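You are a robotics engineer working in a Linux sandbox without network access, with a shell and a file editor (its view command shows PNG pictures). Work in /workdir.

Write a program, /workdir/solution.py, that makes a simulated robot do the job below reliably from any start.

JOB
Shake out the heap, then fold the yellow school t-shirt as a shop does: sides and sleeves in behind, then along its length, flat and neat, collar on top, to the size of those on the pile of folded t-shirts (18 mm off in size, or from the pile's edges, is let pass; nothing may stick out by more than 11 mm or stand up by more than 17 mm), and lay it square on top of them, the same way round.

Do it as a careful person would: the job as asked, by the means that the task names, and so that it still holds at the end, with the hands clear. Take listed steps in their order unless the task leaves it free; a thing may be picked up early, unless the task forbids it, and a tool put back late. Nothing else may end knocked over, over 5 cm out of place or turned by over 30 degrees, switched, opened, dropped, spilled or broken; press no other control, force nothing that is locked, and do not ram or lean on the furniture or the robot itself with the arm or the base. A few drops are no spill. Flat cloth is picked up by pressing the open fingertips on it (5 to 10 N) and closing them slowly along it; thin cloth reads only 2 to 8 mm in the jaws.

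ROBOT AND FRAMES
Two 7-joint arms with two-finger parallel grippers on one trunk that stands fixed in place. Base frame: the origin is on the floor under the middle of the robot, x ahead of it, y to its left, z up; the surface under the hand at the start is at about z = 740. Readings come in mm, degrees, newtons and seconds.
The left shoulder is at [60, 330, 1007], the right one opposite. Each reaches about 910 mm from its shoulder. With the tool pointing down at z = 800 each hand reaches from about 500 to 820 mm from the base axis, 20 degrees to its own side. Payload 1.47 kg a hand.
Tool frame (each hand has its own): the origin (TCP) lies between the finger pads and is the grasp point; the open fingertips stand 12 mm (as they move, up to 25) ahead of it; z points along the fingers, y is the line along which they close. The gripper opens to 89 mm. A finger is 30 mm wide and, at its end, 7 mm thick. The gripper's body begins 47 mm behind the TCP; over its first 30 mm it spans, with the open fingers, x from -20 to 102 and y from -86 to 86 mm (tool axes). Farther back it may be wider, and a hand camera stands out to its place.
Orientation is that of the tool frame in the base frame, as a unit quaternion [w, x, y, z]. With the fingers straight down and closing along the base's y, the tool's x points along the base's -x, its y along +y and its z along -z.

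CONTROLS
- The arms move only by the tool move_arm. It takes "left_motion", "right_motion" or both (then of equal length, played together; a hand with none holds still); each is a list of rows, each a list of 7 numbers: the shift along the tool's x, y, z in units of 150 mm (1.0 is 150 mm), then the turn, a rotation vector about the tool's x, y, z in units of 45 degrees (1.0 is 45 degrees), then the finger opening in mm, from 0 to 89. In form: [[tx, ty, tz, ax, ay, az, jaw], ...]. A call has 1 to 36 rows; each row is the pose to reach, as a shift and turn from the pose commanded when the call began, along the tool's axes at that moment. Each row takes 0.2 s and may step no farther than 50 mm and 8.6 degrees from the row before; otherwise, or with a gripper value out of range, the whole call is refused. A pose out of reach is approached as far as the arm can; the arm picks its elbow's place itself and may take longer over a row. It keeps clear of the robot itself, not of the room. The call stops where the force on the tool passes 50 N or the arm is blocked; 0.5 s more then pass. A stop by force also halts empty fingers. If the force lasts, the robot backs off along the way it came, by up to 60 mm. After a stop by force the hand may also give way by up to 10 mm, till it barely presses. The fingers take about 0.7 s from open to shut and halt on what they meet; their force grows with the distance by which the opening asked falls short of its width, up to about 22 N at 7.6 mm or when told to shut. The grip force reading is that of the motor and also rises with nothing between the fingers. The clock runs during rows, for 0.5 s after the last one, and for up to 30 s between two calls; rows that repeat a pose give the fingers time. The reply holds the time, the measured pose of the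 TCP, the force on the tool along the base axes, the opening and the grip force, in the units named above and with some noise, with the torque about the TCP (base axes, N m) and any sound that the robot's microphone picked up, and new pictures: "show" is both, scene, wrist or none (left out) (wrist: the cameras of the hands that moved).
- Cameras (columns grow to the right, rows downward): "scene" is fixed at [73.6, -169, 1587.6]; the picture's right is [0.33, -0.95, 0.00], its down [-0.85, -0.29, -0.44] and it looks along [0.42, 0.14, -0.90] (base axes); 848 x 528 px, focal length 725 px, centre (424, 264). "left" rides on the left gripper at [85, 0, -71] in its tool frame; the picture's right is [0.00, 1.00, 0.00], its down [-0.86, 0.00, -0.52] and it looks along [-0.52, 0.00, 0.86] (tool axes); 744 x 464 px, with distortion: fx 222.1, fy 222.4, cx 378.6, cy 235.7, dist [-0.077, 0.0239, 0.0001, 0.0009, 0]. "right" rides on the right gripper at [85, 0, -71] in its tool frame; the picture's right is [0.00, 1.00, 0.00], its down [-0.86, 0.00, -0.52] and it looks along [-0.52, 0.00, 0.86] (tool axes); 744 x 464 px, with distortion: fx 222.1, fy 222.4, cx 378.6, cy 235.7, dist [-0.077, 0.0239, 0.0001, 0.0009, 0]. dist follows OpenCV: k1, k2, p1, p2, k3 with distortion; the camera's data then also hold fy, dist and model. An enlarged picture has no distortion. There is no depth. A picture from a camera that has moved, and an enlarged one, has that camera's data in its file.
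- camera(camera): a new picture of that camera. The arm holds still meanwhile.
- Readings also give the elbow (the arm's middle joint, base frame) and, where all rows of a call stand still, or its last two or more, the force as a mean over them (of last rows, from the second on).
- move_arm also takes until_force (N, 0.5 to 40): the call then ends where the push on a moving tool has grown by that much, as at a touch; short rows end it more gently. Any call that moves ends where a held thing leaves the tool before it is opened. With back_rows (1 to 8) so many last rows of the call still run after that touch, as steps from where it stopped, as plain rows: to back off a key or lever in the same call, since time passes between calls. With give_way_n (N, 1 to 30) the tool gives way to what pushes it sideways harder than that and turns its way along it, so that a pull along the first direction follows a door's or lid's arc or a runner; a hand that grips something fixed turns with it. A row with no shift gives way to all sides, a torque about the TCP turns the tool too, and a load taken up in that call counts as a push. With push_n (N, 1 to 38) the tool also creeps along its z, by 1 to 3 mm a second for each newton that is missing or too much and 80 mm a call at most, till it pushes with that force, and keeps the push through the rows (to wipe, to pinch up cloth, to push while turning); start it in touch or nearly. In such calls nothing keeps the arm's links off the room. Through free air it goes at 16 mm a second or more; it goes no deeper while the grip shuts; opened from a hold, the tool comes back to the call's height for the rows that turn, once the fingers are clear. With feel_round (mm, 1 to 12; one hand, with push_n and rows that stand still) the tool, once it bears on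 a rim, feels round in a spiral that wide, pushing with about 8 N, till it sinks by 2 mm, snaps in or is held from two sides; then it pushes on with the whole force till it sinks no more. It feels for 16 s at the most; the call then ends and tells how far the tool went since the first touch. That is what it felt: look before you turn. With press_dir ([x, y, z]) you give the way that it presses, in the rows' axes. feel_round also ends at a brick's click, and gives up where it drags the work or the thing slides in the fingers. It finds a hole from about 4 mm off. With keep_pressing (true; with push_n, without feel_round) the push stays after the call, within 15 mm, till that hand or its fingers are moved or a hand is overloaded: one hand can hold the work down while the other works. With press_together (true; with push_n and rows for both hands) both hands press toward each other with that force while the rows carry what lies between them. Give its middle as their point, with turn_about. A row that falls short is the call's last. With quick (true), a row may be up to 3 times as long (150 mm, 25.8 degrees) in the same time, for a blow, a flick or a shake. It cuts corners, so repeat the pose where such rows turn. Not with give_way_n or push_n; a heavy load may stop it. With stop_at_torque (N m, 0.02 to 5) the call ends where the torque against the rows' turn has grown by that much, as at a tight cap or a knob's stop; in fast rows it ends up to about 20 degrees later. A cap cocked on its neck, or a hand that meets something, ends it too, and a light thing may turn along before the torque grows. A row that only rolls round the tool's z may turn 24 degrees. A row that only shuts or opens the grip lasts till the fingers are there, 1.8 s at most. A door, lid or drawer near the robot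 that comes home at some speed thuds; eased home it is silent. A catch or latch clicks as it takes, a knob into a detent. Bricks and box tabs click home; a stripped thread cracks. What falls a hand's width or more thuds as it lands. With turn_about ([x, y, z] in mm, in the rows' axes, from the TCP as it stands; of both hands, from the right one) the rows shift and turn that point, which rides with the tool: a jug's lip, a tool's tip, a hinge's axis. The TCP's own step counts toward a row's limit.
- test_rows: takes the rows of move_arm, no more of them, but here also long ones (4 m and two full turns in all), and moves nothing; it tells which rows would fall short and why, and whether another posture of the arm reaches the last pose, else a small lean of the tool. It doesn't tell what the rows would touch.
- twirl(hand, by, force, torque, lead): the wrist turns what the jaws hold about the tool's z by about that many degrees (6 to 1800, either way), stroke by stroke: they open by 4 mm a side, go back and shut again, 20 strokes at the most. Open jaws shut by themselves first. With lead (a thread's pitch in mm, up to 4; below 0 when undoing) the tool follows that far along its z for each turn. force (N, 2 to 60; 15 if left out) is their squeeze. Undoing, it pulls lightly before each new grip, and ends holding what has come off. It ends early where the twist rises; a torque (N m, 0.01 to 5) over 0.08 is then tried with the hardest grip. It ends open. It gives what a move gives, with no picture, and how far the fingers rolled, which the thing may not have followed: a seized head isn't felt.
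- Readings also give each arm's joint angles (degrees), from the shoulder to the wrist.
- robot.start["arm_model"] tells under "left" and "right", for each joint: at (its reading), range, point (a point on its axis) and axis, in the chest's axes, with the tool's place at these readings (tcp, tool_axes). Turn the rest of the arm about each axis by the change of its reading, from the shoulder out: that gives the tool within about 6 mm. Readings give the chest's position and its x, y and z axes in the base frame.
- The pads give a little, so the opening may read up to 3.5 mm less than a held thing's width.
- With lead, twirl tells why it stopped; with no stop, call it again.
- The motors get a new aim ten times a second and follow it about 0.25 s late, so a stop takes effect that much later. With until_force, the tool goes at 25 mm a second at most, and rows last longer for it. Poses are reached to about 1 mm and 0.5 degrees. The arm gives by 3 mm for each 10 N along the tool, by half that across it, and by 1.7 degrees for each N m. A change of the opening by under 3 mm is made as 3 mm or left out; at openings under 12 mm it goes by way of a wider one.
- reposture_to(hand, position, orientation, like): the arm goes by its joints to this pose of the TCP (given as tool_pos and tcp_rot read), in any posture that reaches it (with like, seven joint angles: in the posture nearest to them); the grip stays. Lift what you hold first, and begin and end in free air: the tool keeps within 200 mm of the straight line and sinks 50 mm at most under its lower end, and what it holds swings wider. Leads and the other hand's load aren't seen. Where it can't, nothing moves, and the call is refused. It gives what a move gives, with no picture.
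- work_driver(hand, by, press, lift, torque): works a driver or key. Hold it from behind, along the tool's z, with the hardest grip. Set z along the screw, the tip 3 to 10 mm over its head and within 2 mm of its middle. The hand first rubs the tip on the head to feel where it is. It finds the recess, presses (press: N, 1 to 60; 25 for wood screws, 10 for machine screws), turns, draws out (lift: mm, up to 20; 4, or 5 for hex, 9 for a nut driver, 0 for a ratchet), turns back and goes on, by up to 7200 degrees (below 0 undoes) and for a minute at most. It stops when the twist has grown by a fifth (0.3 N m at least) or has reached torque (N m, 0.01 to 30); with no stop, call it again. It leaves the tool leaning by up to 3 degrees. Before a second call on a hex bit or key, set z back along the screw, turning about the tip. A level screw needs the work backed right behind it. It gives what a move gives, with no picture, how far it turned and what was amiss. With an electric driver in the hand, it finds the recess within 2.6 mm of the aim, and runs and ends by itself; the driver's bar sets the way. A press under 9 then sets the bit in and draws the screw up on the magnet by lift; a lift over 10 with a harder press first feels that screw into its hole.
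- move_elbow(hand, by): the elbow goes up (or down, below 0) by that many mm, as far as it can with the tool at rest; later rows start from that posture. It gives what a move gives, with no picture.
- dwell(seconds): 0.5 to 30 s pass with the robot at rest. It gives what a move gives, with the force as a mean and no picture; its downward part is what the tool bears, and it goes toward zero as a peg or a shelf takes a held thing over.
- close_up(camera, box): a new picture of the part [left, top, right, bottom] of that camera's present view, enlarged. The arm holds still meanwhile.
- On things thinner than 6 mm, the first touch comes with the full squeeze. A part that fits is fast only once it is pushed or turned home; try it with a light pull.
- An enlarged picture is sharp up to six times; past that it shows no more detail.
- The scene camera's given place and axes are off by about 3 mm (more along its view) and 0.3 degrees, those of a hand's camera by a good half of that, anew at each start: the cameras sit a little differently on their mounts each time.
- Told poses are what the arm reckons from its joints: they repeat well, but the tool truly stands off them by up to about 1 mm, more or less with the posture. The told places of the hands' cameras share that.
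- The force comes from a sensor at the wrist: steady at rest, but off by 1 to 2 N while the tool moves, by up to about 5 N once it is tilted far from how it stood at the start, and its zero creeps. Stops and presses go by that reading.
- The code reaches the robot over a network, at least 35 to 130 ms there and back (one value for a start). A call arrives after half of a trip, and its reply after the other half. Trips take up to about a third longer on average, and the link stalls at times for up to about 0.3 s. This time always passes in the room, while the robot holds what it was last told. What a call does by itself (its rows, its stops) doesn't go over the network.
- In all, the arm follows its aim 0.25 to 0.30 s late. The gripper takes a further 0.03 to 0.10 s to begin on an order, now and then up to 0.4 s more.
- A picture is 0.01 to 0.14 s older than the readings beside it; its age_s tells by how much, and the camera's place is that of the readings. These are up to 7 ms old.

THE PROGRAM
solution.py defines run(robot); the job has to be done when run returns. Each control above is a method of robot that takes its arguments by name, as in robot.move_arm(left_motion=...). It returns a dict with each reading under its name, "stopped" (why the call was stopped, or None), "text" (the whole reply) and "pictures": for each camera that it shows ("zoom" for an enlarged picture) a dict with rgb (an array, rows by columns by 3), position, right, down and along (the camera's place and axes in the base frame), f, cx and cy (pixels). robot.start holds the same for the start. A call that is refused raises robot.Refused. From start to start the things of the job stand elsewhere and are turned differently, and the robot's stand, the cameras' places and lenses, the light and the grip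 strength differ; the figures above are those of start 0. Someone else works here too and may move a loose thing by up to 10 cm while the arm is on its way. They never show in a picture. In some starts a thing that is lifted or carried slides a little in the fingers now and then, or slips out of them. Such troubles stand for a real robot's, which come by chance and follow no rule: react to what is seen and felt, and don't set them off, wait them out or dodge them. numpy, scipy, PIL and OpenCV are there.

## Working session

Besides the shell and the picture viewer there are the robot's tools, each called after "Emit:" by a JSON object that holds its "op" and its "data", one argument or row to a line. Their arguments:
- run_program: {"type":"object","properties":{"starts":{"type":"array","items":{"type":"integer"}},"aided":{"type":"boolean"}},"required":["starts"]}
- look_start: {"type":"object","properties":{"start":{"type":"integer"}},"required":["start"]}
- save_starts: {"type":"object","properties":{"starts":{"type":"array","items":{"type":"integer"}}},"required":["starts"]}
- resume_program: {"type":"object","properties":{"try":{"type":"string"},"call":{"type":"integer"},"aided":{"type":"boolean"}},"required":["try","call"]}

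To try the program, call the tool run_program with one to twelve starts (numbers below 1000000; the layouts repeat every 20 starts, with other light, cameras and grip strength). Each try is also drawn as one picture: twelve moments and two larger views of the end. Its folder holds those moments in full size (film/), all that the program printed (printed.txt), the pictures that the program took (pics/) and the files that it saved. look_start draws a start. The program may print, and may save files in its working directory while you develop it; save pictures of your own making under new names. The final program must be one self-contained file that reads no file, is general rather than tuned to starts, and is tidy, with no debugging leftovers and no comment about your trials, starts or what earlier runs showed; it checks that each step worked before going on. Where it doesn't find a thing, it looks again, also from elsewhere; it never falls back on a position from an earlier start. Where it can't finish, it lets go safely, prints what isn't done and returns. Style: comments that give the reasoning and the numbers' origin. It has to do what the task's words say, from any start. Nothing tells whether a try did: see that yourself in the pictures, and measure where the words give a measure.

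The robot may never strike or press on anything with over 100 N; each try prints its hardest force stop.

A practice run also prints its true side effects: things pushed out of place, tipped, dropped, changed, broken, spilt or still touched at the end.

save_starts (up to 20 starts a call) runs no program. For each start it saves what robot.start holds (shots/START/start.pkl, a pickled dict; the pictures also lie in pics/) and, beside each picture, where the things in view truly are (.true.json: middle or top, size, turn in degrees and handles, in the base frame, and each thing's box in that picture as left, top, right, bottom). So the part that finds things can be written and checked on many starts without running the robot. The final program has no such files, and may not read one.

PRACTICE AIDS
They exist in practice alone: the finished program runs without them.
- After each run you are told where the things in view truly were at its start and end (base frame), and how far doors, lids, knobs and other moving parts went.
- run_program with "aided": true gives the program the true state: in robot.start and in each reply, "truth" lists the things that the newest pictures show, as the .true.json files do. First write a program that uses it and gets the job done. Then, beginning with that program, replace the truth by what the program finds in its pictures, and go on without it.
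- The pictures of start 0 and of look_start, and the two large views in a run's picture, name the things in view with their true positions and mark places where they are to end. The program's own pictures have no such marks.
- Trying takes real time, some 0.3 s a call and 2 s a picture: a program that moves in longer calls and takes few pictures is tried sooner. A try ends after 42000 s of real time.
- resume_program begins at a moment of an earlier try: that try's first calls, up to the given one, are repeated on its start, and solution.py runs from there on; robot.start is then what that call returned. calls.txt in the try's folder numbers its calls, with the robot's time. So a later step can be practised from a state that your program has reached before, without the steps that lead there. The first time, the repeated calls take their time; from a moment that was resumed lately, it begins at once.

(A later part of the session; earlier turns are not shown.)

```bash
cd /workdir; cat dev/p3_moves.py
```

```text
# --------------------------------------------------------------------- moves

def stand_back(arms, before, poses):
    """Finish the given legs, which let go of the cloth, and go on to the poses."""
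    try:
        arms.go(*before, leg(poses, QUICK))
    except Setback:
        let_go(arms)
        arms.go(leg(poses, QUICK))
    if not arms.exact:
        arms.reposture()


def survey(arms, before=()):
    """Look at the shirt with both hands."""
    stand_back(arms, before, {hand: view_pose(hand) for hand in HANDS})
    for box in ([170, 0, 590, 265], [0, 0, 744, 464]):  # the work area; all in sight
        try:
            return Shirt([arms.zoom(hand, box) for hand in HANDS])
        except Setback:
            continue
    raise Setback("the shirt is not in sight")


def look_down(arms, xy, z, radius, before=()):
    """Look from above with the right hand."""
    stand_back(arms, before, {"right": pose("right", np.add(xy, [0, 10]), 1100, OUTWARD["right"], 89),
                              "left": view_pose("left", y=450)})
    return arms.zoom_on("right", xy, z, radius)


class Grip:
    """A pinch. One pad stays at spot, on the cloth; the other starts on the table
    beyond the edge and sweeps the cloth up against it, so that the rest lies
    still. Astride a loose tip, both pads close on spot."""

    def __init__(self, hand, spot, inward, jaw, height=-2., astride=False):
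        # Aiming 2 mm under the table presses with 7 N, as flat cloth needs.
        self.hand, self.spot, self.inward = hand, np.array(spot, float), unit(inward)
        self.jaw, self.height, self.astride = jaw, height, astride
        self.yaw = None

    def yaws(self):
        """The yaws that close the fingers along inward and that the wrist can take."""
        yaws = heading(self.inward) + 90 + 180 * np.arange(-4, 4)
        return [yaw for yaw in yaws if abs(winding(self.hand, self.spot, yaw)) < 165]

    def pose(self, jaw, up=0.):
        # Wide fingers grow longer as they close, faster than the arm follows.
        up += min(1.2, 24.6 - tip_length(jaw)) if jaw > 40 else 0
        middle = self.spot if self.astride else self.spot - self.inward * jaw / 2
        return tips_at(self.hand, middle, self.height + up, self.yaw, jaw)


def pinch_legs(grips, parked):
    def all_at(share, up=0.):
        return {g.hand: g.pose(share * g.jaw, up) for g in grips}

    return [leg(all_at(1, 75) | parked, QUICK), leg(all_at(1, 10)), leg(all_at(1), rows=2), leg(),
            leg(all_at(2 / 3)), leg(all_at(1 / 3)), leg(all_at(0)), leg(),
            leg(all_at(0, 2)), leg(all_at(0, 14))]


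def pinch(arms, grips, before=(), parked=None, then=list):
    """Take the cloth and lift it a little. Where the grips have no yaw yet, they
    get those that keep the arms apart, also in the legs that then() gives."""
    parked = parked or {}

    def cost(yaws):
        for grip, yaw in zip(grips, yaws):
            grip.yaw = yaw
        gap = arms.gap([*before, *pinch_legs(grips, parked), *then()])
        return sum(abs(g.yaw - .9 * OUTWARD[g.hand]) for g in grips) - 10 * min(gap, 40)

    if grips[0].yaw is None:
        cost(min(itertools.product(*[grip.yaws() for grip in grips]), key=cost))
    log('PINCH', TAG[0], [(g.hand, g.spot.round().tolist(), round(g.yaw)) for g in grips])  #D
    for _ in range(2):
        arms.go(*before, *pinch_legs(grips, parked))
        before, grips = (), [grip for grip in grips if not arms.holds(grip.hand)]
        if not grips:
            return
        log('EMPTY', [g.hand for g in grips])  #D
        for grip in grips:  # bite deeper
            grip.spot += 14 * (-left_of(grip.inward) if grip.astride else grip.inward)
            grip.jaw, grip.height = min(grip.jaw + 8, 60), grip.height - 1
    raise Setback("the fingers closed on nothing")


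def release_legs(arms, onward, height, stroke):
    """Open with the trailing finger in place. The edge that stood between the
    pads stays standing, so that finger then strokes it down, onward."""
    jaw = 34.

    def moved(distance, up):
        poses = {}
        for hand, direction in onward.items():
            q = arms.aim[hand]
            tips = q[:3] + orientation(q[3], q[4:6])[:, 2] * tip_length(q[6])
            poses[hand] = tips_at(hand, tips[:2] + direction * (jaw / 2 + distance),
                                  height + up, q[3], jaw)
        return poses

    return [leg(moved(0, 0), rows=2), leg(moved(stroke, 1), rows=2), leg(moved(stroke + 5, 70), QUICK)]


def let_go(arms):
    """After a setback: put down on the table what is still held aloft, and rise."""
    holding = [hand for hand in HANDS if arms.holds(hand)]
    if any(arms.aim[hand][2] > TABLE + 140 for hand in holding):
        places = {hand: (480, WORK_Y + 170 * SIDE[hand] * (len(holding) - 1)) for hand in holding}
        aside = {hand: view_pose(hand, y=WORK_Y + 400 * SIDE[hand])
                 for hand in HANDS if hand not in holding}
        try:
            arms.go(leg(aside | {hand: arms.at(hand) for hand in holding}, 90),
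                    leg({h: arms.at(h, xy, max(arms.aim[h][2], 1000), OUTWARD[h])
                         for h, xy in places.items()}, 90),
                    leg({h: arms.at(h, xy, TABLE + 90, OUTWARD[h]) for h, xy in places.items()}))
        except Setback as why:
            print("While putting the shirt down:", why)
    arms.go(leg({hand: arms.at(hand, jaw=50) for hand in HANDS}, rows=2),
            leg({hand: arms.at(hand, z=max(arms.aim[hand][2], 950), jaw=50) for hand in HANDS}))


def shake(poses, times):
    low = {hand: q - [0, 0, 120, 0, 0, 0, 0] for hand, q in poses.items()}
    return [leg(low, QUICK), leg(poses, QUICK), leg()] * times


def abreast(arms, x, z, half_span, yaws=OUTWARD, jaw=0):
    return {h: arms.at(h, (x, WORK_Y + SIDE[h] * half_span), z, yaws[h], jaw) for h in HANDS}


# ---------------------------------------------------------- opening the shirt

def tip_grip(hand, tip, inward):
    return Grip(hand, tip + 18 * inward, left_of(inward), 56, height=-1.5, astride=True)


def shake_out(arms, tip, inward):
    """Hung from one corner, the shirt has the opposite corner lowest. Dragged
    down onto the table it shows that corner as a tail. Held by both, it unfolds."""
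    tag('tip')  #D
    pinch(arms, [tip_grip("left", tip, inward)], parked={"right": view_pose("right", y=-480)})
    high = {"left": arms.at("left", (440, -80), TABLE + 640, 250)}  # its diagonal is 600
    held = np.array([420., 490.])
    arms.go(leg({"left": arms.at("left", z=1000)}, 100), leg(high, 120), *shake(high, 2), leg(),
            leg({"left": arms.at("left", (440, -170), TABLE + 510, 250)}, 90),
            leg({"left": arms.at("left", held, TABLE + 90, 270),
                 "right": view_pose("right", 430, -150)}, 80))
    arms.check_hold(["left"])
    tag('tail')  #D
    shirt = Shirt([arms.zoom("right", [150, 0, 610, 285])])
    # Beyond y = 320 the cloth rises to the left hand.
    grip = tip_grip("right", *shirt.tip(norm(shirt.cells - held) * (shirt.cells[:, 1] < 320)))
    pinch(arms, [grip])
    half = min(norm(grip.spot - held) / 2, 290)
    arms.go(leg(abreast(arms, 480, 1150, half), 100))
    arms.check_hold(HANDS)
    # 3 N makes it taut, and is far from what pulls it out of the fingers.
    arms.go(leg(abreast(arms, 480, 1150, min(half + 130, 330)), 6), until_force=3)
    arms.check_hold(HANDS)
    half = norm(arms.aim["left"][:2] - arms.aim["right"][:2]) / 2 - 5
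    log('stretched to', 2 * half)  #D
    arms.go(*shake(abreast(arms, 480, 1150, half - 7), 2), leg(abreast(arms, 740, 1100, half), 90),
            leg(abreast(arms, 340, TABLE + 45, half), 70),
            leg(abreast(arms, 340, TABLE + 45, half, jaw=60)))
    return [leg({hand: arms.at(hand, z=880) for hand in HANDS}, QUICK)]


def hang_and_lay(arms, grips, length, away, margin):
    """Lift the shirt by two places of one end, shake it and lay it out along x,
    its other end first. length is what hangs, margin what lies beyond the grips."""
    pinch(arms, grips)
    half = norm(grips[0].spot - grips[1].spot) / 2 + 3
    middle = (grips[0].spot + grips[1].spot) / 2
    # The pinches are turned so that the line between them lies along y.
    turn = wrap(90 - heading(grips[0].spot - grips[1].spot))
    yaws = {grip.hand: grip.yaw + turn for grip in grips}
    hanging = abreast(arms, 470, TABLE + length + 50, half, yaws)
    # The shirt is to lie from x = 270, which keeps the hands off the trunk, to 740.
    begin, end = (225, 737 - margin) if away else (785, 272 + margin)
    low = TABLE + tip_length(0) + 7
    legs = [leg({g.hand: arms.at(g.hand, g.spot + .3 * ([470, WORK_Y] - middle), 930) for g in grips}, 80),
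            leg(hanging, 100), *shake(hanging, 2),
            leg(abreast(arms, begin, low + length + 10, half, yaws), 90), leg()]
    # A steep end would pile the cloth up and a steep start would crumple its
    # tail, so the hands first run nearly level and then come down in a bow.
    for left in (.93, .85, .75, .63, .5, .37, .24, .12, .04, 0):
        done = .85 * (1 - left ** 2.2) + .15 * (1 - left)
        legs.append(leg(abreast(arms, begin + (end - begin) * done, low + (length + 10) * left,
                                half, yaws), QUICK))
    arms.go(*legs)
    arms.check_hold(HANDS)


def left_first(spots):
    return sorted(spots, key=lambda spot: -spot[1])


def lay_by_shoulders(arms, shirt, fit):
    """This lets the body fall out and shows the hem. Going on past where the
    held end lay keeps the same face up; going the other way turns it over."""
    spots = [shirt.rim_near(fit.place((72, 190 * k)), fit.turned((-.85, .53 * k))) + 31 * fit.axis
             for k in (1, -1)]
    away = (fit.axis[0] < 0) != shirt.face_up(fit)
    tag('shoulders')  #D
    hang_and_lay(arms, [Grip(hand, spot, fit.axis, 50) for hand, spot in zip(HANDS, left_first(spots))],
                 385, away, 50)
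    return release_legs(arms, {hand: way(0 if away else 180) for hand in HANDS}, 7, 26)


def lay_by_hem(arms, shirt, fit):
    """Hung from its hem the shirt falls smooth. The same face stays up, since
    turning it over would leave the hem curled."""
    away = fit.axis[0] > 0
    tag('hem')  #D
#D<
    if VAR['hem'] == 'axial':
        spots = [shirt.rim_near(fit.place((467, k * 150)), fit.axis) + k * 7 * left_of(fit.axis) - 38 * fit.axis for k in (1, -1)]
        hang_and_lay(arms, [Grip(hand, spot, -fit.axis, 34) for hand, spot in zip(HANDS, left_first(spots))], 450, away, 52)
        return release_legs(arms, {hand: way(0 if away else 180) for hand in HANDS}, 7, 33)
#D>
    grips = [hem_corner(shirt, fit, hand) for hand in HANDS]
    hang_and_lay(arms, grips, LENGTH - 15, away, 22)
    return release_legs(arms, {hand: way(90 * SIDE[hand]) for hand in HANDS}, 7, 23)


def outward_of(fit, hand):
    """The direction from the shirt's middle line to that hand's side."""
    return left_of(fit.axis) * np.sign(fit.axis[0]) * SIDE[hand]


def edge_at(shirt, fit, hand, down):
    """How far the cloth reaches out on that hand's side, so far below the collar."""
    cells = shirt.cells[abs(fit.local(shirt.cells)[:, 0] - down) < 12]
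    if not len(cells):
        raise Setback("the shirt is not where it was")
    return ((cells - fit.origin) @ outward_of(fit, hand)).max()


def hem_corner(shirt, fit, hand):
    """A grip from the side, at the seam, which takes front and back alike."""
    out = outward_of(fit, hand)
    cells = shirt.cells[(shirt.cells - fit.origin) @ out > 70]
    if not len(cells):
        raise Setback("the shirt is not where it was")
    down = np.percentile(fit.local(cells)[:, 0], 99.3) - 21
    spot = fit.place((down, 0)) + (edge_at(shirt, fit, hand, down - 8) - 28) * out
    return Grip(hand, spot, -out, 45)


def lies_ready(shirt, fits):
    """Flat, full length, face down and within the hands' reach."""
    fit = fits["body"]
    cells = fit.local(shirt.cells)
    length = np.percentile(cells[abs(cells[:, 1]) < 120, 0], 99.8)
    log('FLAT length', length, 'span', cells[:, 1].min(), cells[:, 1].max(), 'outside', fit.outside, 'mid', fit.place((LENGTH / 2, 0)))  #D
    return (fit.shown > .85 and fits["top"].shown > .75 and abs(length - LENGTH) < 18
            and fit.outside < 5000 and abs(fit.axis[0]) > .97
            and norm(fit.place((LENGTH / 2, 0)) - [505, WORK_Y]) < 50 and not shirt.face_up(fit))


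def open_up(arms, pile):
    """Take the best hold that the cloth offers, till it lies ready to be folded."""
    legs, history = [], []
    while arms.clock < OPENING_TIME:
        tag('look')  #D
        shirt = survey(arms, legs)
        fits = fit_parts(shirt)
        log('FIT', {k: (round(float(f.shown), 2), round(wrap(f.angle))) for k, f in fits.items()}, history)  #D
        if history[-1:] == ["hem"] and lies_ready(shirt, fits):
            return shirt, fits["body"]
        # Two hands can take an end only if it lies somewhat across the table.
        hem, top = (fits[part].shown > least and abs(fits[part].axis[0]) > .45
                    for part, least in (("hem", .72), ("top", .8)))
        face_up = top and shirt.face_up(fits["top"])
        try:
            if hem and not face_up and history[-2:] != ["hem", "hem"]:
                history.append("hem")
                legs = lay_by_hem(arms, shirt, fits["hem"])
            elif top and history[-2:] != ["top", "top"]:
                history.append("top")
                legs = lay_by_shoulders(arms, shirt, fits["top"])
            else:
                history.append("shake")
                legs = shake_out(arms, *loose_tip(shirt, pile, history.count("shake")))
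        except Setback as why:
            print("Opening the shirt:", why)
            log('SETBACK', why)  #D
            let_go(arms)
            legs = []
    raise Setback("the shirt would not lie flat")


def loose_tip(shirt, pile, attempt):
    """What sticks out of a heap is mostly a sleeve. A tangle that has been held
    by two corners loosens from a third, so later attempts go round it."""
    offsets = shirt.cells - shirt.centre
    scores = [.4 * norm(offsets) - offsets[:, 1], norm(offsets), offsets[:, 0]][attempt % 3]
    free = ~pile.covers(shirt.cells, 45) & (shirt.cells[:, 0] > 265)
    return shirt.tip(np.where(free, scores, -1e6))


# ------------------------------------------------------------------- folding

def fold_over(arms, grips, creases, height, stroke, rows, before=()):
    """Carry each grip in an arc to its mirror image about a place on the crease.
    The arc is a little flatter than a half circle, which would drag the rest."""
    def arcs():
        legs = []
        for angle in np.linspace(0, np.pi, rows + 1)[1:]:
            done, poses = (1 - np.cos(angle)) / 2, {}
            for grip, crease in zip(grips, creases):
                span = 2 * (crease - grip.spot) @ grip.inward
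                up = 12 + (height - 12) * done + ARC * span * np.sin(angle)
                poses[grip.hand] = tips_at(grip.hand, grip.spot + done * span * grip.inward,
                                           up, grip.yaw, 0)
            legs.append(leg(poses, QUICK))
        return legs

    hands = [grip.hand for grip in grips]
    ARC = .42 if len(hands) == 2 else VAR['arc']  #D
    parked = {hand: view_pose(hand, y=WORK_Y + 370 * SIDE[hand]) for hand in HANDS if hand not in hands}
    pinch(arms, grips, before, parked, arcs)
    arms.go(*arcs())
    for h in hands: arms.zoom(h, (250, 130, 510, 330))  #D
    arms.check_hold(hands)
    return release_legs(arms, {grip.hand: grip.inward for grip in grips}, height, stroke)


def fold_sides(arms, shirt, fit, width):
    """The hem's corners go first: they set the crease that the sleeves follow."""
    crease = width / 2 + 1  # the bend takes up a little
    for part, down in (("hem", LENGTH - 30), ("sleeve", 150)):
        for attempt in range(4):
            hands = [hand for hand in HANDS if edge_at(shirt, fit, hand, down) > crease + 28]
            if not hands:
                break
            if attempt == 3:
                raise Setback("a side would not stay folded")
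            legs = []
            for hand in hands:
                out = outward_of(fit, hand)
                tag(part + 'fold')  #D
                if part == "hem":
                    grip, height, stroke, rows = hem_corner(shirt, fit, hand), 11, 26, 5
                else:
                    down = VAR['sleeve']  #D
                    spot = fit.place((down, 0)) + (edge_at(shirt, fit, hand, down) - 31) * out
                    grip, height, stroke, rows = Grip(hand, spot, -out, 46), 15, 30, 7
                try:
                    legs = fold_over(arms, [grip], [fit.origin + crease * out], height, stroke, rows, legs)
                except Setback as why:
                    print("Folding a side:", why)
                    log('SETBACK', why)  #D
                    let_go(arms)
                    legs = []
            tag(part + 's')  #D
            shirt = survey(arms, legs)
    strip = Box(shirt, fit.angle)
    log('WIDTHS', [(round(edge_at(shirt, fit, 'left', d)), round(edge_at(shirt, fit, 'right', d))) for d in range(50, 451, 50)])  #D
    if abs(strip.size[1] - width) > 30 or abs(strip.size[0] - LENGTH) > 50:
        raise Setback("the sides are not folded to size")
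    return shirt, strip


def fold_length(arms, shirt, strip):
    """Bring the collar end over, which turns the front up and the flaps inside."""
    cells = strip.local(shirt.cells)
    hem = strip.size[0] / 2
    collar = np.percentile(cells[abs(cells[:, 1]) < 75, 0], .15)
    # The hem ends 16 mm beyond the collar's tips: it makes a straight edge, and
    # the bundle, which loses some length in the bend, gets as long as the pile.
    crease = strip.place(((collar + hem - 16) / 2, 0))
    shoulders = cells[abs(cells[:, 0] - collar - 60) < 15, 1]
    spots = [strip.place((collar + VAR['bite'], side)) for side in (shoulders.min() + 22, shoulders.max() - 22)]
    grips = [Grip(hand, spot, strip.axis, 50, height=-1) for hand, spot in zip(HANDS, left_first(spots))]
    tag('length')  #D
    legs = fold_over(arms, grips, [crease] * 2, 20, VAR['bite'] - 22, 8)
    middle = strip.place((hem / 2, 0))
#D<
    tag('unstroked'); Box(Shirt([look_down(arms, middle, TABLE + 11, 210, legs)], TABLE + 11), strip.angle); legs = []
#D>
    # The collar lay beyond the grips and may still stand: comb it down.
    yaw = min(Grip("right", middle, left_of(strip.axis), 0).yaws(), key=lambda y: abs(y + 180))
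    comb = [{"right": tips_at("right", strip.place((hem - back, 0)), up, yaw, 60)}
            for back, up in ((150, 90), (140, 42), (85, 27), (10, 21), (0, 80))]
    legs += [leg(comb[0] | {"left": view_pose("left", y=430)}, QUICK), leg(comb[1]),
             leg(comb[2], 30), leg(comb[3], 25), leg(comb[4], QUICK)]
    tag('folded')  #D
    return look_at_bundle(arms, Frame(middle, strip.angle), 0, legs)


def look_at_bundle(arms, guess, floor, before=()):
    """The bundle's rounded edges show at half its thickness of some 22 mm."""
    level = TABLE + floor + 11
    shirt = Shirt([look_down(arms, guess.origin, level, 260, before)], level)
    return shirt, Box(shirt, guess.angle)


# -------------------------------------------------------------------- towing

# Pulled by a corner, a square slides as if on a wheel this far behind the grip:
# 115 mm to its middle and (radius of gyration)^2 / 115 = 72 mm beyond.
WHEELBASE = 185.
BITE = 42.
NEAR_RIGHT = np.array([-1., -1.])  # the corner of the fold that leads to the pile


def tow_path(start, goal, pile):
    """Places and turns of a grip that tows from one frame (grip's place, direction
    from the bundle's middle to it) to another. The wheel runs on a cubic curve;
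    the one is chosen that steers least and keeps the bundle's flanks from
    striking the pile before its raised corner is over it."""
    t, best = np.linspace(0, 1, 50)[:, None], None
    first, last = start.place((-WHEELBASE, 0)), goal.place((-WHEELBASE, 0))
    pulls = (60, 120, 200, 320, 460, 620, 800)
    for straight, out, into in itertools.product((10, 60, 120, 180, 240), pulls, pulls):
        knee, a, b = last - straight * goal.axis, out * start.axis, into * goal.axis
        curve = (first + (3 * t ** 2 - 2 * t ** 3) * (knee - first)
                 + (t ** 3 - 2 * t ** 2 + t) * a + (t ** 3 - t ** 2) * b)
        slope = 6 * (t - t ** 2) * (knee - first) + (3 * t ** 2 - 4 * t + 1) * a + (3 * t ** 2 - 2 * t) * b
        wheel = np.vstack([curve, np.linspace(knee, last, 11)[1:]])
        angles = np.degrees(np.unwrap(np.arctan2(slope[:, 1], slope[:, 0])))
        angles = np.r_[angles, np.full(10, angles[-1])]
        places = wheel + WHEELBASE * way(angles).T
        run = np.r_[0, np.cumsum(norm(np.diff(places, axis=0)))]
        steer = np.degrees(np.arctan2(WHEELBASE * abs(np.radians(np.diff(angles))),
                                      norm(np.diff(wheel, axis=0)))).max()
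        strike = overhang = 0.
        for flank in (135, -135):
            arrivals = []
            for back in (45, 90, 140, 200):
                edge = places + BITE * way(angles).T + back * way(angles + flank).T
                over = pile.covers(edge, 8)
                arrivals.append(run[np.argmax(over)] if over.any() else run[-1] + back)
                overhang = max(overhang, TABLE_LOW[0] + 15 - edge[:, 0].min(),
                               edge[:, 0].max() + 10 - TABLE_HIGH[0])
            strike += np.maximum(0, 15 - np.diff(arrivals[:3])).sum()
        stretch = max(0, norm(places - SHOULDER["right"][:2]).max() - 715)
        cost = run[-1] / 10 + max(0, steer - 35) ** 2 / 10 + stretch / 2 + 2 * strike + overhang
        if best is None or cost < best[0]:
            best = cost, run, places, angles
            info = straight, out, into, 'steer', round(steer), 'stretch', round(stretch), 'strike', round(strike), 'over', round(overhang), 'run', round(run[-1])  #D
    _, run, places, angles = best
    log('TOW', *info)  #D
    steps = np.linspace(0, run[-1], int(run[-1] / 26) + 2)[1:]
    return (np.stack([np.interp(steps, run, c) for c in places.T], 1),
            np.interp(steps, run, angles) - angles[0])


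def plan_tow(bundle, spot, pile):
    own = bundle.local(spot)
    log('own', own)  #D
    return tow_path(Frame(spot, bundle.angle + heading(own)),
                    Frame(pile.place(own + AIM), pile.angle + heading(own)), pile)


# The pile's rim, seen from above, lies 4 mm off its middle toward the fold and
# the right; and the bundle ends 6 mm short as the fingers stroke its corner out.
AIM = np.array([-3., 2.])


def corner_grip(shirt, bundle, signs, floor):
    out = unit(bundle.turned(signs))
    corner = shirt.rim[np.argmax(shirt.rim @ out - .3 * abs((shirt.rim - bundle.corner(signs)) @ left_of(out)))]
    # On the pile the outer finger has to pass over the top shirt's corner.
    return Grip("right", corner - (BITE - 5) * out, -out, 52, height=floor + (1.5 if floor else -1))


def tow(arms, shirt, bundle, pile):
    grip = corner_grip(shirt, bundle, NEAR_RIGHT, 0)
    places, turns = plan_tow(bundle, grip.spot, pile)
    grip.yaw = min(grip.yaws(), key=lambda yaw: max(abs(winding("right", xy, yaw + turn))
                                                    for xy, turn in zip(places, turns)))
    tag('tow')  #D
    pinch(arms, [grip])

    def legs(places, turns, yaw):
        """Low over the table, up to twice the pile's height before its edge, and
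        down again over the last 230 mm."""
        away = norm(np.maximum(abs(pile.local(places)) - pile.size / 2 - 6, 0))
        to_go = 26. * np.arange(len(places))[::-1]
        heights = np.where(np.cumsum(away == 0) > 0,
                           np.interp(to_go, [0, 60, 230], [pile.HEIGHT + 12, pile.HEIGHT + 21, 80]),
                           np.interp(away, [50, 130], [80, 16]))
        return [leg({"right": tips_at("right", xy, up, yaw + turn, 0)}, QUICK)
                for xy, up, turn in zip(places, heights, turns)], away

    # Short of the pile, see how the bundle trails and whether the pile has moved.
    places, turns = plan_tow(bundle, grip.spot, pile)
    path, away = legs(places, turns, grip.yaw)
    stop = max(int(np.argmax(away < 100)) - 1, 0)
    guess = Frame((0, 0), bundle.angle + turns[stop])
    middle = places[stop] - guess.turned(bundle.local(grip.spot))
    looks = [leg({"left": view_pose("left", min(middle[0], 560), max(middle[1] + aside, 0))}, QUICK)
             for aside in (330, 400, 470, 700)]
    arms.go(*path[:stop + 1], next((look for look in looks if arms.gap([*path[:stop + 1], look]) > 30), leg()))
    arms.check_hold(["right"])
    tag('midway'); log('planned', middle, guess.angle)  #D
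    pile.follow(arms.zoom_on("left", pile.origin, pile.LEVEL, 260)) if VAR['follow'] else arms.zoom_on("left", pile.origin, pile.LEVEL, 260)
    bundle = Box(Shirt([arms.zoom_on("left", middle, TABLE + 11, 230)], TABLE + 11), guess.angle)
    arms.go(*legs(*plan_tow(bundle, places[stop], pile), arms.aim["right"][3])[0])
    peek(arms, 'right', 'arrived', (150, 60, 610, 400)); arms.zoom_on('left', pile.origin, 790, 220)  #D
    arms.check_hold(["right"])
    return release_legs(arms, {"right": unit(pile.turned(NEAR_RIGHT))}, pile.HEIGHT + 14, BITE - 4)


CORNERS = [np.array(signs, float) for signs in itertools.product((-1, 1), repeat=2)]


def misplacement(bundle, pile):
    """By how much each of the bundle's corners lies off its place on the pile."""
    goal = Frame(pile.place(CENTRE), pile.angle)
    return np.array([goal.place(bundle.size / 2 * signs) - bundle.corner(signs) for signs in CORNERS])


CENTRE = np.array([3., 2.])


def nudge(arms, shirt, bundle, pile):
    """Pull the bundle into place by the corner that leaves the least error. Pulled
    aside, it turns about the wheel; it cannot be pushed."""
    errors, plans = misplacement(bundle, pile), []
    corners = np.array([bundle.corner(signs) for signs in CORNERS])
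    for signs in CORNERS:
        grip = corner_grip(shirt, bundle, signs, pile.HEIGHT)
        levers = corners - (grip.spot + WHEELBASE * grip.inward)
        effects = np.c_[np.tile(-grip.inward, 4), (levers[:, ::-1] * [-1, 1]).ravel() / WHEELBASE]
        pull = np.linalg.lstsq(effects, errors.ravel(), rcond=None)[0]
        pull[0] = max(pull[0], 0)
        plans.append((norm(errors.ravel() - effects @ pull), grip, pull))
    _, grip, pull = min(plans, key=lambda plan: plan[0])
    log('NUDGE', bundle.local(grip.spot), 'pull', pull, 'residual', _)  #D
    tag('nudge')  #D
    pinch(arms, [grip])
    goal = Frame(grip.spot, heading(-grip.inward)).place(pull + [4, 0])  # 4 mm take up the slack
    arms.go(leg({"right": tips_at("right", goal, pile.HEIGHT + 12, grip.yaw, 0)}, 12, rows=2))
    return release_legs(arms, {"right": -grip.inward}, pile.HEIGHT + 14, BITE - 4)
```

```bash
cd /workdir; cat dev/p4_job.py; cat dev/v.py; cat dev/build.py; cat dev/mock3.py; ls runs | tail -30
```

```text
# ------------------------------------------------------------------- the job

OPENING_TIME = 175.  # s
#D<
K = int(os.environ.get('K', START % 12))
VAR = dict(hem=('side', 'side', 'axial')[K % 3], sleeve=(150, 125)[K % 2], bite=(60, 50)[K // 2 % 2], arc=(.33, .42)[K // 4 % 2], follow=0)
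#D>


def find_pile(arms, near=None, before=()):
    """Look over the table's right part, and once more from right above the pile."""
    places = [(450, -470), (680, -470), (450, -250), (450, -620)]
    for place in ([] if near is None else [near]) + places:
        try:
            for _ in range(3):
                legs, before = before, ()
                tag('pile')  #D
                pile = Pile(look_down(arms, place, Pile.LEVEL, 300, legs))
                if pile.whole and norm(pile.origin - place) < 130:
                    return pile
                place = pile.origin
        except Setback:
            continue
    raise Setback("the pile was not found")


def stack(arms, shirt, bundle, pile):
    legs = tow(arms, shirt, bundle, pile)
    for attempt in range(3):
        tag('placed')  #D
        shirt, bundle = look_at_bundle(arms, pile, pile.HEIGHT, legs)
        pile.follow(shirt.pictures[0])
        error = abs(pile.local(pile.origin + misplacement(bundle, pile))).max()
        log('RESULT off', pile.local(bundle.origin) - CENTRE, 'turn', wrap(bundle.angle - pile.angle), 'size', bundle.size, 'bulge', bundle.bulge, 'error', error)  #D
        print('off', (pile.local(bundle.origin) - CENTRE).round(), 'turn', round(wrap(bundle.angle - pile.angle)), 'size', bundle.size.round(), 'bulge', round(bundle.bulge))  #D
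#D<
        tag('stereo'); arms.go(leg({'right': pose('right', pile.origin + [130, 35], 1100, -270, 89)}, QUICK)); arms.zoom_on('right', pile.origin, 790, 260)
#D>
        if error < 8 or attempt == 1:
            break
        legs = nudge(arms, shirt, bundle, pile)


def job(arms):
    arms.reposture()
    pile = find_pile(arms)
    shirt, fit = open_up(arms, pile)
    # The pile's main edges lie 4 mm inside its full outline on either side.
    shirt, strip = fold_sides(arms, shirt, fit, pile.size[1] + 8)
    shirt, bundle = fold_length(arms, shirt, strip)
    tag('stereo'); survey(arms)  #D
    pile = find_pile(arms, pile.origin)
    stack(arms, shirt, bundle, pile)


def run(robot):
    arms = Arms(robot)
    log('VAR', VAR)  #D
    try:
        job(arms)
    except Setback as why:
        print("Not done:", why)
        let_go(arms)
#D<
    except Exception as e:
        print('failed', repr(e)[:200]); log(traceback.format_exc())
#D>
"""v.py RUN starts tagregex cols [scale]: tagged pictures, rectified (pairs merged)"""
import sys; sys.path.insert(0,'/workdir/dev')
from sheet import *
def shots(n,s,rx):
    fs=[f for f in sorted(glob.glob(f'runs/{n:03d}_start{s}/z_*.png')) if re.fullmatch(rx,os.path.basename(f).split('_')[2])]; out=[]
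    for f in fs:
        k=int(os.path.basename(f).split('_')[1])
        if out and len(out[-1])==1 and out[-1][0].endswith('left.png') and f.endswith('right.png') and int(os.path.basename(out[-1][0]).split('_')[1])==k-1 and out[-1][0].split('_')[-2]==f.split('_')[-2]: out[-1].append(f)
        else: out.append([f])
    return out
def draw(fs,sc,box=(200,800,-270,410),z=744):
    ims=[ortho(load(f),z,*box,s=sc) for f in fs]
    if len(ims)==2:
        m=[i[i.min(2)>0].mean(0) for i in ims]; ims[1]=np.clip(ims[1]*(m[0]/m[1]),0,255).astype('u1'); c=int((box[3]-70)/sc); im=np.hstack([ims[0][:,:c],ims[1][:,c:]])
    else: im=ims[0]
    im=np.ascontiguousarray(im); t=os.path.basename(fs[0]).split('_'); cv2.putText(im,fs[0].split('start')[1].split('/')[0]+' '+t[1]+' '+t[2],(2,12),0,.42,(255,255,255)); return im
if __name__=='__main__':
    n=int(sys.argv[1]); starts=[r.split('start')[1] for r in runs(n)] if sys.argv[2]=='all' else sys.argv[2].split(','); cols=int(sys.argv[4]); sc=float(sys.argv[5]) if len(sys.argv)>5 else 3.; ims=[]
    for s in starts:
        row=[draw(fs,sc) for fs in shots(n,s,sys.argv[3])]
        if cols>0: row=row[:cols]; row+=[np.zeros((5,5,3),'u1')]*(cols-len(row))
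        ims+=row
    tile(ims,abs(cols))
import sys,re
src=''.join(open(f'/workdir/dev/{n}.py').read() for n in ('p1_arms','p2_sight','p3_moves','p4_job'))
def strip(src):
    src=re.sub(r'(?ms)^ *#D<\n.*?^ *#D>\n','',src)
    return ''.join(l for l in src.splitlines(True) if not l.rstrip().endswith('#D'))
if __name__=='__main__':
    out=strip(src) if 'final' in sys.argv else src
    compile(out,'solution.py','exec'); open('/workdir/solution.py','w').write(out); print(len(out.splitlines()),'lines')
"""Dry run with canned shirt outlines drawn into the cameras."""
import sys,os; sys.path.insert(0,'/workdir/dev')
from mock import *
import cv2, build
g={}; exec(build.src,g); Frame=g['Frame']; O=g['OUTLINE']
case=int(os.environ.get('CASE',0)); ST=int(os.environ.get('ST',0)); Y=g['WORK_Y']
def placed(P,a,c): return Frame(c,a).place(np.asarray(P,float)-[233,0])
rect=lambda a,b,w=106:np.array([(a,-w),(a,w),(b,w),(b,-w)],float)
disc=np.array([(165+37*np.cos(a),37*np.sin(a)) for a in np.linspace(0,6.2,20)])
import json,glob
T=sum((json.load(open(x))['things'] for x in glob.glob(f'/workdir/shots/{ST%20}/**/*.true.json',recursive=True)),[]); B=[t for t in T if 'blue' in t['name']][0]
PILE=Frame(B['centre'][:2],B['yaw']+90); A0=(2,183)[case]; C=np.array((505,Y))
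class M(Mock):
    looks=0; n=0; tow=None
    def scene(s):
        t=g['TAG'][0]; badge=None; z=743
        if t=='look':
            k=s.looks//2; s.looks+=1
            if k==0: poly=placed(rect(130,330,100),40,(420,-70))
            elif k==1:
                poly=placed([(122,269),(47,150),(11,70),(0,59),(12,0),(0,-59),(11,-70),(47,-150),(122,-269),(218,-211),(208,-179),(466,-176)],138,(390,Y))
                if case==0: badge=placed(disc,138,(390,Y))
            elif k==2: poly=placed([(122,269),(218,211),(208,179),(466,176),(466,-176),(208,-179),(218,-211),(122,-269)],A0-7,((465,545)[case],Y))
            else: poly=placed(O.clip(-210,999)*[1,-1]*[1,1] if 0 else np.c_[O[:,0],O[:,1].clip(-210,210)],A0,C)
        elif t=='tail': poly=np.array([(420,490),(480,200),(450,-100),(360,200)],float)
        elif t=='hems': poly=placed([(12,0),(0,59),(47,150),(85,210),(215,210),(215,176),(467,106),(467,-106),(215,-176),(215,-210),(85,-210),(47,-150),(0,-59)],A0,C)
        elif t=='sleeves': poly=placed(rect(5,467),A0,C)
        elif t in('unstroked','folded','stereo','pile') and s.looks and not s.tow: poly=placed(rect(232,467),A0,C); z=751
        elif t=='midway': s.tow=1; poly=placed(rect(116,351),s.mid[1]+4,s.mid[0]); z=751
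        elif s.tow: poly=placed(rect(116,351),PILE.angle+3,PILE.origin+[12,5]); z=792
        else: poly=placed(rect(130,330,100),40,(420,-70))
        return poly,badge,z
    def pic(s,cam,box):
        w,x,y,z=s.st[cam+'_tcp_rot']; R=Rot.from_quat([x,y,z,w]).as_matrix()
        p=dict(position=np.array(s.st[cam+'_tool_pos'])+R@[85,0,-71],right=R@[0,1,0],down=R@[-.856,0,-.517],along=R@[-.517,0,.856])
        k=744/(box[2]-box[0]); p.update(f=222*k,cx=(378-box[0])*k,cy=(236-box[1])*k); H=int((box[3]-box[1])*k)
        im=np.zeros((H,744,3),'u1'); im[:]=(110,140,160)
        def pts(P,z): u,v=g['project'](p,np.c_[P,np.full(len(P),z)]); return np.c_[u,v].clip(-9999,9999).round().astype('i4')
        cv2.fillPoly(im,[pts(PILE.place(rect(-118,110,102)-[0,3]),772)],(50,90,180))
        a=np.arange(-44,45.); cv2.polylines(im,[pts(PILE.place(np.c_[115-70+28*(a/44)**2,a]),779)],False,(40,75,150),2)
        poly,badge,z=s.scene(); cv2.fillPoly(im,[pts(poly,z)],(230,200,40))
        if badge is not None: cv2.fillPoly(im,[pts(badge,z)],(50,70,180))
        p['rgb']=im; return p
    def close_up(s,camera,box): return dict(s.st,pictures={'zoom':s.pic(camera,box)},truth=None)
    def reposture_to(s,hand,position,orientation,like):
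        s.st[hand+'_tool_pos']=position; s.st[hand+'_tcp_rot']=orientation; s.st['clock']+=1.5; return dict(s.st)
    def move_arm(s,**k):
        s.st['stopped']=None; return super().move_arm(**k)
m=M(ST%20); old=g['log']
def log(*a):
    if a[0]=='planned': m.mid=a[1:]
    if not os.environ.get('Q') or a[0] in os.environ['Q'].split(',') or 'Trace' in str(a[0]): old(*a)
g['log']=log; g['run'](m); print('clock',round(m.st['clock']))
009_start10
009_start11
009_start2
009_start3
009_start4
009_start5
009_start6
009_start7
009_start8
009_start9
010_start20
010_start21
010_start22
010_start23
010_start24
010_start27
010_start29
010_start30
011_start36
011_start37
011_start38
011_start39
011_start40
011_start41
011_start42
011_start43
011_start44
011_start45
011_start46
011_start47
```

```bash
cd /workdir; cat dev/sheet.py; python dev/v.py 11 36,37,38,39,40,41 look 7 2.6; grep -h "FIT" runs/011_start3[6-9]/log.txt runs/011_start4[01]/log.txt
```

```text
import sys,glob; sys.path.insert(0,'/workdir/dev')
from vis import *
def sheet(files,out='view/o.png',w=400,cols=4,orth=False,box=(180,920,-420,500)):
    ims=[]
    for f in files:
        p=load(f)
        im=ortho(p,742,*box,s=(box[3]-box[2])/w) if orth else cv2.resize(p['rgb'],(w,int(w*.623)),interpolation=cv2.INTER_AREA)
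        im=np.ascontiguousarray(im); t=f.split('/'); cv2.putText(im,t[1][-7:]+' '+t[-1][:-4],(2,12),0,.42,(255,80,255),1); ims.append(im)
    ims=[i[:ims[0].shape[0],:ims[0].shape[1]] for i in ims]
    while len(ims)%cols: ims.append(ims[0]*0)
    save(out,np.vstack([np.hstack(ims[i:i+cols]) for i in range(0,len(ims),cols)]))
import re,os
def snaps(run):
    out={}
    for l in open(run+'/log.txt'):
        m=re.match(r'SNAP (.*) n (\d+) own (.*) neck (.*) open (.*) top',l)
        if m: out[m[1]]=dict(n=int(m[2]),own=eval(m[3]),neck=eval(m[4]),open=m[5])
    return out
def fused(files,w=380,box=(180,860,-300,440),pts=None,label=''):
    s=(box[3]-box[2])/w; ims=[ortho(load(f),744,*box,s=s) for f in files]
    sc=[cv2.blur((np.minimum(i[...,0],i[...,1]).astype('f4')-i[...,2]>40).astype('f4'),(1,1))+.1*(i.max(2)>60) for i in ims]
    tot=[(x>.5).sum() for x in sc]; im=ims[int(np.argmax(tot))].copy()
    for k,p in enumerate(pts or []):
        c=(int((box[3]-p[1])/s),int((box[1]-p[0])/s)); cv2.circle(im,c,2,(255,0,0),-1); cv2.putText(im,'0123n'[k],(c[0]+3,c[1]),0,.45,(255,0,0),1)
    cv2.putText(im,label,(2,12),0,.45,(255,255,255),1); return im
def tile(ims,cols,out='view/o.png'):
    h=max(i.shape[0] for i in ims); w=max(i.shape[1] for i in ims)
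    ims=[np.pad(i,((0,h-i.shape[0]),(0,w-i.shape[1]),(0,0))) for i in ims]
    while len(ims)%cols: ims.append(ims[0]*0)
    save(out,np.vstack([np.hstack(ims[i:i+cols]) for i in range(0,len(ims),cols)]))
def runs(n): return sorted(glob.glob(f'runs/{n:03d}_start*'),key=lambda r:int(re.search(r'start(\d+)',r)[1]))
FIT {'top': (0.38, 153), 'hem': (0.0, -26), 'body': (0.26, 153)} []
FIT {'top': (0.0, 8), 'hem': (1.0, 9), 'body': (0.59, 9)} ['shake']
FIT {'top': (0.95, -1), 'hem': (0.98, -1), 'body': (0.98, 1)} ['shake', 'hem']
FIT {'top': (0.12, 180), 'hem': (1.0, 179), 'body': (0.64, 179)} ['shake', 'hem', 'top']
FIT {'top': (0.82, -179), 'hem': (0.98, -176), 'body': (1.0, -179)} ['shake', 'hem', 'top', 'hem']
FIT {'top': (0.93, 177), 'hem': (1.0, -180), 'body': (0.9, 178)} ['shake', 'hem', 'top', 'hem', 'hem']
FIT {'top': (0.78, 180), 'hem': (1.0, 180), 'body': (1.0, -180)} ['shake', 'hem', 'top', 'hem', 'hem', 'top']
FIT {'top': (0.93, -179), 'hem': (0.94, -175), 'body': (0.95, -177)} ['shake', 'hem', 'top', 'hem', 'hem', 'top', 'hem']
FIT {'top': (0.93, 166), 'hem': (0.92, -179), 'body': (0.73, 171)} ['shake', 'hem', 'top', 'hem', 'hem', 'top', 'hem', 'hem']
FIT {'top': (0.75, 180), 'hem': (1.0, 179), 'body': (1.0, 180)} ['shake', 'hem', 'top', 'hem', 'hem', 'top', 'hem', 'hem', 'top']
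FIT {'top': (0.0, -134), 'hem': (0.0, 23), 'body': (0.29, -159)} []
FIT {'top': (0.4, -133), 'hem': (0.58, -41), 'body': (0.29, -129)} ['shake']
FIT {'top': (0.53, 13), 'hem': (0.5, 58), 'body': (0.1, -31)} ['shake', 'shake']
FIT {'top': (0.8, -136), 'hem': (0.58, -167), 'body': (0.4, -127)} ['shake', 'shake', 'shake']
FIT {'top': (0.0, -148), 'hem': (0.2, 59), 'body': (0.02, 89)} ['shake', 'shake', 'shake', 'shake']
FIT {'top': (0.4, 29), 'hem': (0.0, -150), 'body': (0.28, 29)} []
FIT {'top': (0.5, -82), 'hem': (0.4, 13), 'body': (0.42, -74)} ['shake']
FIT {'top': (0.0, 73), 'hem': (0.48, 60), 'body': (0.0, 76)} ['shake', 'shake']
FIT {'top': (0.47, -139), 'hem': (0.26, -62), 'body': (0.41, -138)} ['shake', 'shake', 'shake']
FIT {'top': (0.33, -110), 'hem': (0.26, 39), 'body': (0.22, -111)} ['shake', 'shake', 'shake', 'shake']
FIT {'top': (0.38, 154), 'hem': (0.0, -25), 'body': (0.26, 154)} []
FIT {'top': (0.0, 8), 'hem': (1.0, 8), 'body': (0.59, -86)} ['shake']
FIT {'top': (0.75, -4), 'hem': (0.9, -1), 'body': (0.88, -1)} ['shake', 'hem']
FIT {'top': (0.72, 0), 'hem': (0.7, -4), 'body': (0.69, 1)} ['shake', 'hem', 'hem']
FIT {'top': (1.0, 137), 'hem': (0.34, -16), 'body': (0.4, 136)} ['shake', 'hem', 'hem', 'shake']
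FIT {'top': (0.68, 176), 'hem': (1.0, -176), 'body': (1.0, -180)} ['shake', 'hem', 'hem', 'shake', 'top']
FIT {'top': (0.88, -180), 'hem': (0.86, 180), 'body': (0.81, -180)} ['shake', 'hem', 'hem', 'shake', 'top', 'hem']
FIT {'top': (0.95, -178), 'hem': (0.94, -179), 'body': (0.86, -177)} ['shake', 'hem', 'hem', 'shake', 'top', 'hem', 'hem']
FIT {'top': (0.7, -180), 'hem': (1.0, -179), 'body': (1.0, -179)} ['shake', 'hem', 'hem', 'shake', 'top', 'hem', 'hem', 'top']
FIT {'top': (0.0, -132), 'hem': (0.0, 23), 'body': (0.28, -158)} []
FIT {'top': (0.1, -146), 'hem': (0.42, -80), 'body': (0.0, 9)} ['shake']
FIT {'top': (0.8, 142), 'hem': (0.6, -26), 'body': (0.19, 137)} ['shake', 'shake']
FIT {'top': (0.35, -119), 'hem': (0.4, 33), 'body': (0.24, -116)} ['shake', 'shake', 'shake']
FIT {'top': (1.0, 139), 'hem': (0.4, -10), 'body': (0.4, 140)} ['shake', 'shake', 'shake', 'shake']
FIT {'top': (0.15, 177), 'hem': (1.0, -175), 'body': (0.64, -176)} ['shake', 'shake', 'shake', 'shake', 'top']
FIT {'top': (0.07, 43), 'hem': (0.0, -25), 'body': (0.24, 154)} []
FIT {'top': (0.0, 4), 'hem': (1.0, 6), 'body': (0.57, -84)} ['shake']
FIT {'top': (0.97, 1), 'hem': (0.88, -1), 'body': (1.0, 0)} ['shake', 'hem']
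FIT {'top': (0.1, 178), 'hem': (1.0, -179), 'body': (0.66, -179)} ['shake', 'hem', 'top']
FIT {'top': (0.97, 180), 'hem': (1.0, -178), 'body': (0.97, -179)} ['shake', 'hem', 'top', 'hem']
FIT {'top': (0.85, 174), 'hem': (0.92, 178), 'body': (0.76, 175)} ['shake', 'hem', 'top', 'hem', 'hem']
FIT {'top': (0.42, 172), 'hem': (1.0, -180), 'body': (0.81, -180)} ['shake', 'hem', 'top', 'hem', 'hem', 'top']
FIT {'top': (0.88, -179), 'hem': (1.0, -180), 'body': (0.92, -179)} ['shake', 'hem', 'top', 'hem', 'hem', 'top', 'hem']
FIT {'top': (0.93, -174), 'hem': (0.88, -178), 'body': (0.78, -174)} ['shake', 'hem', 'top', 'hem', 'hem', 'top', 'hem', 'hem']
FIT {'top': (0.68, 177), 'hem': (1.0, 178), 'body': (1.0, 179)} ['shake', 'hem', 'top', 'hem', 'hem', 'top', 'hem', 'hem', 'top']
FIT {'top': (0.95, 176), 'hem': (0.96, 177), 'body': (0.92, 177)} ['shake', 'hem', 'top', 'hem', 'hem', 'top', 'hem', 'hem', 'top', 'hem']
```

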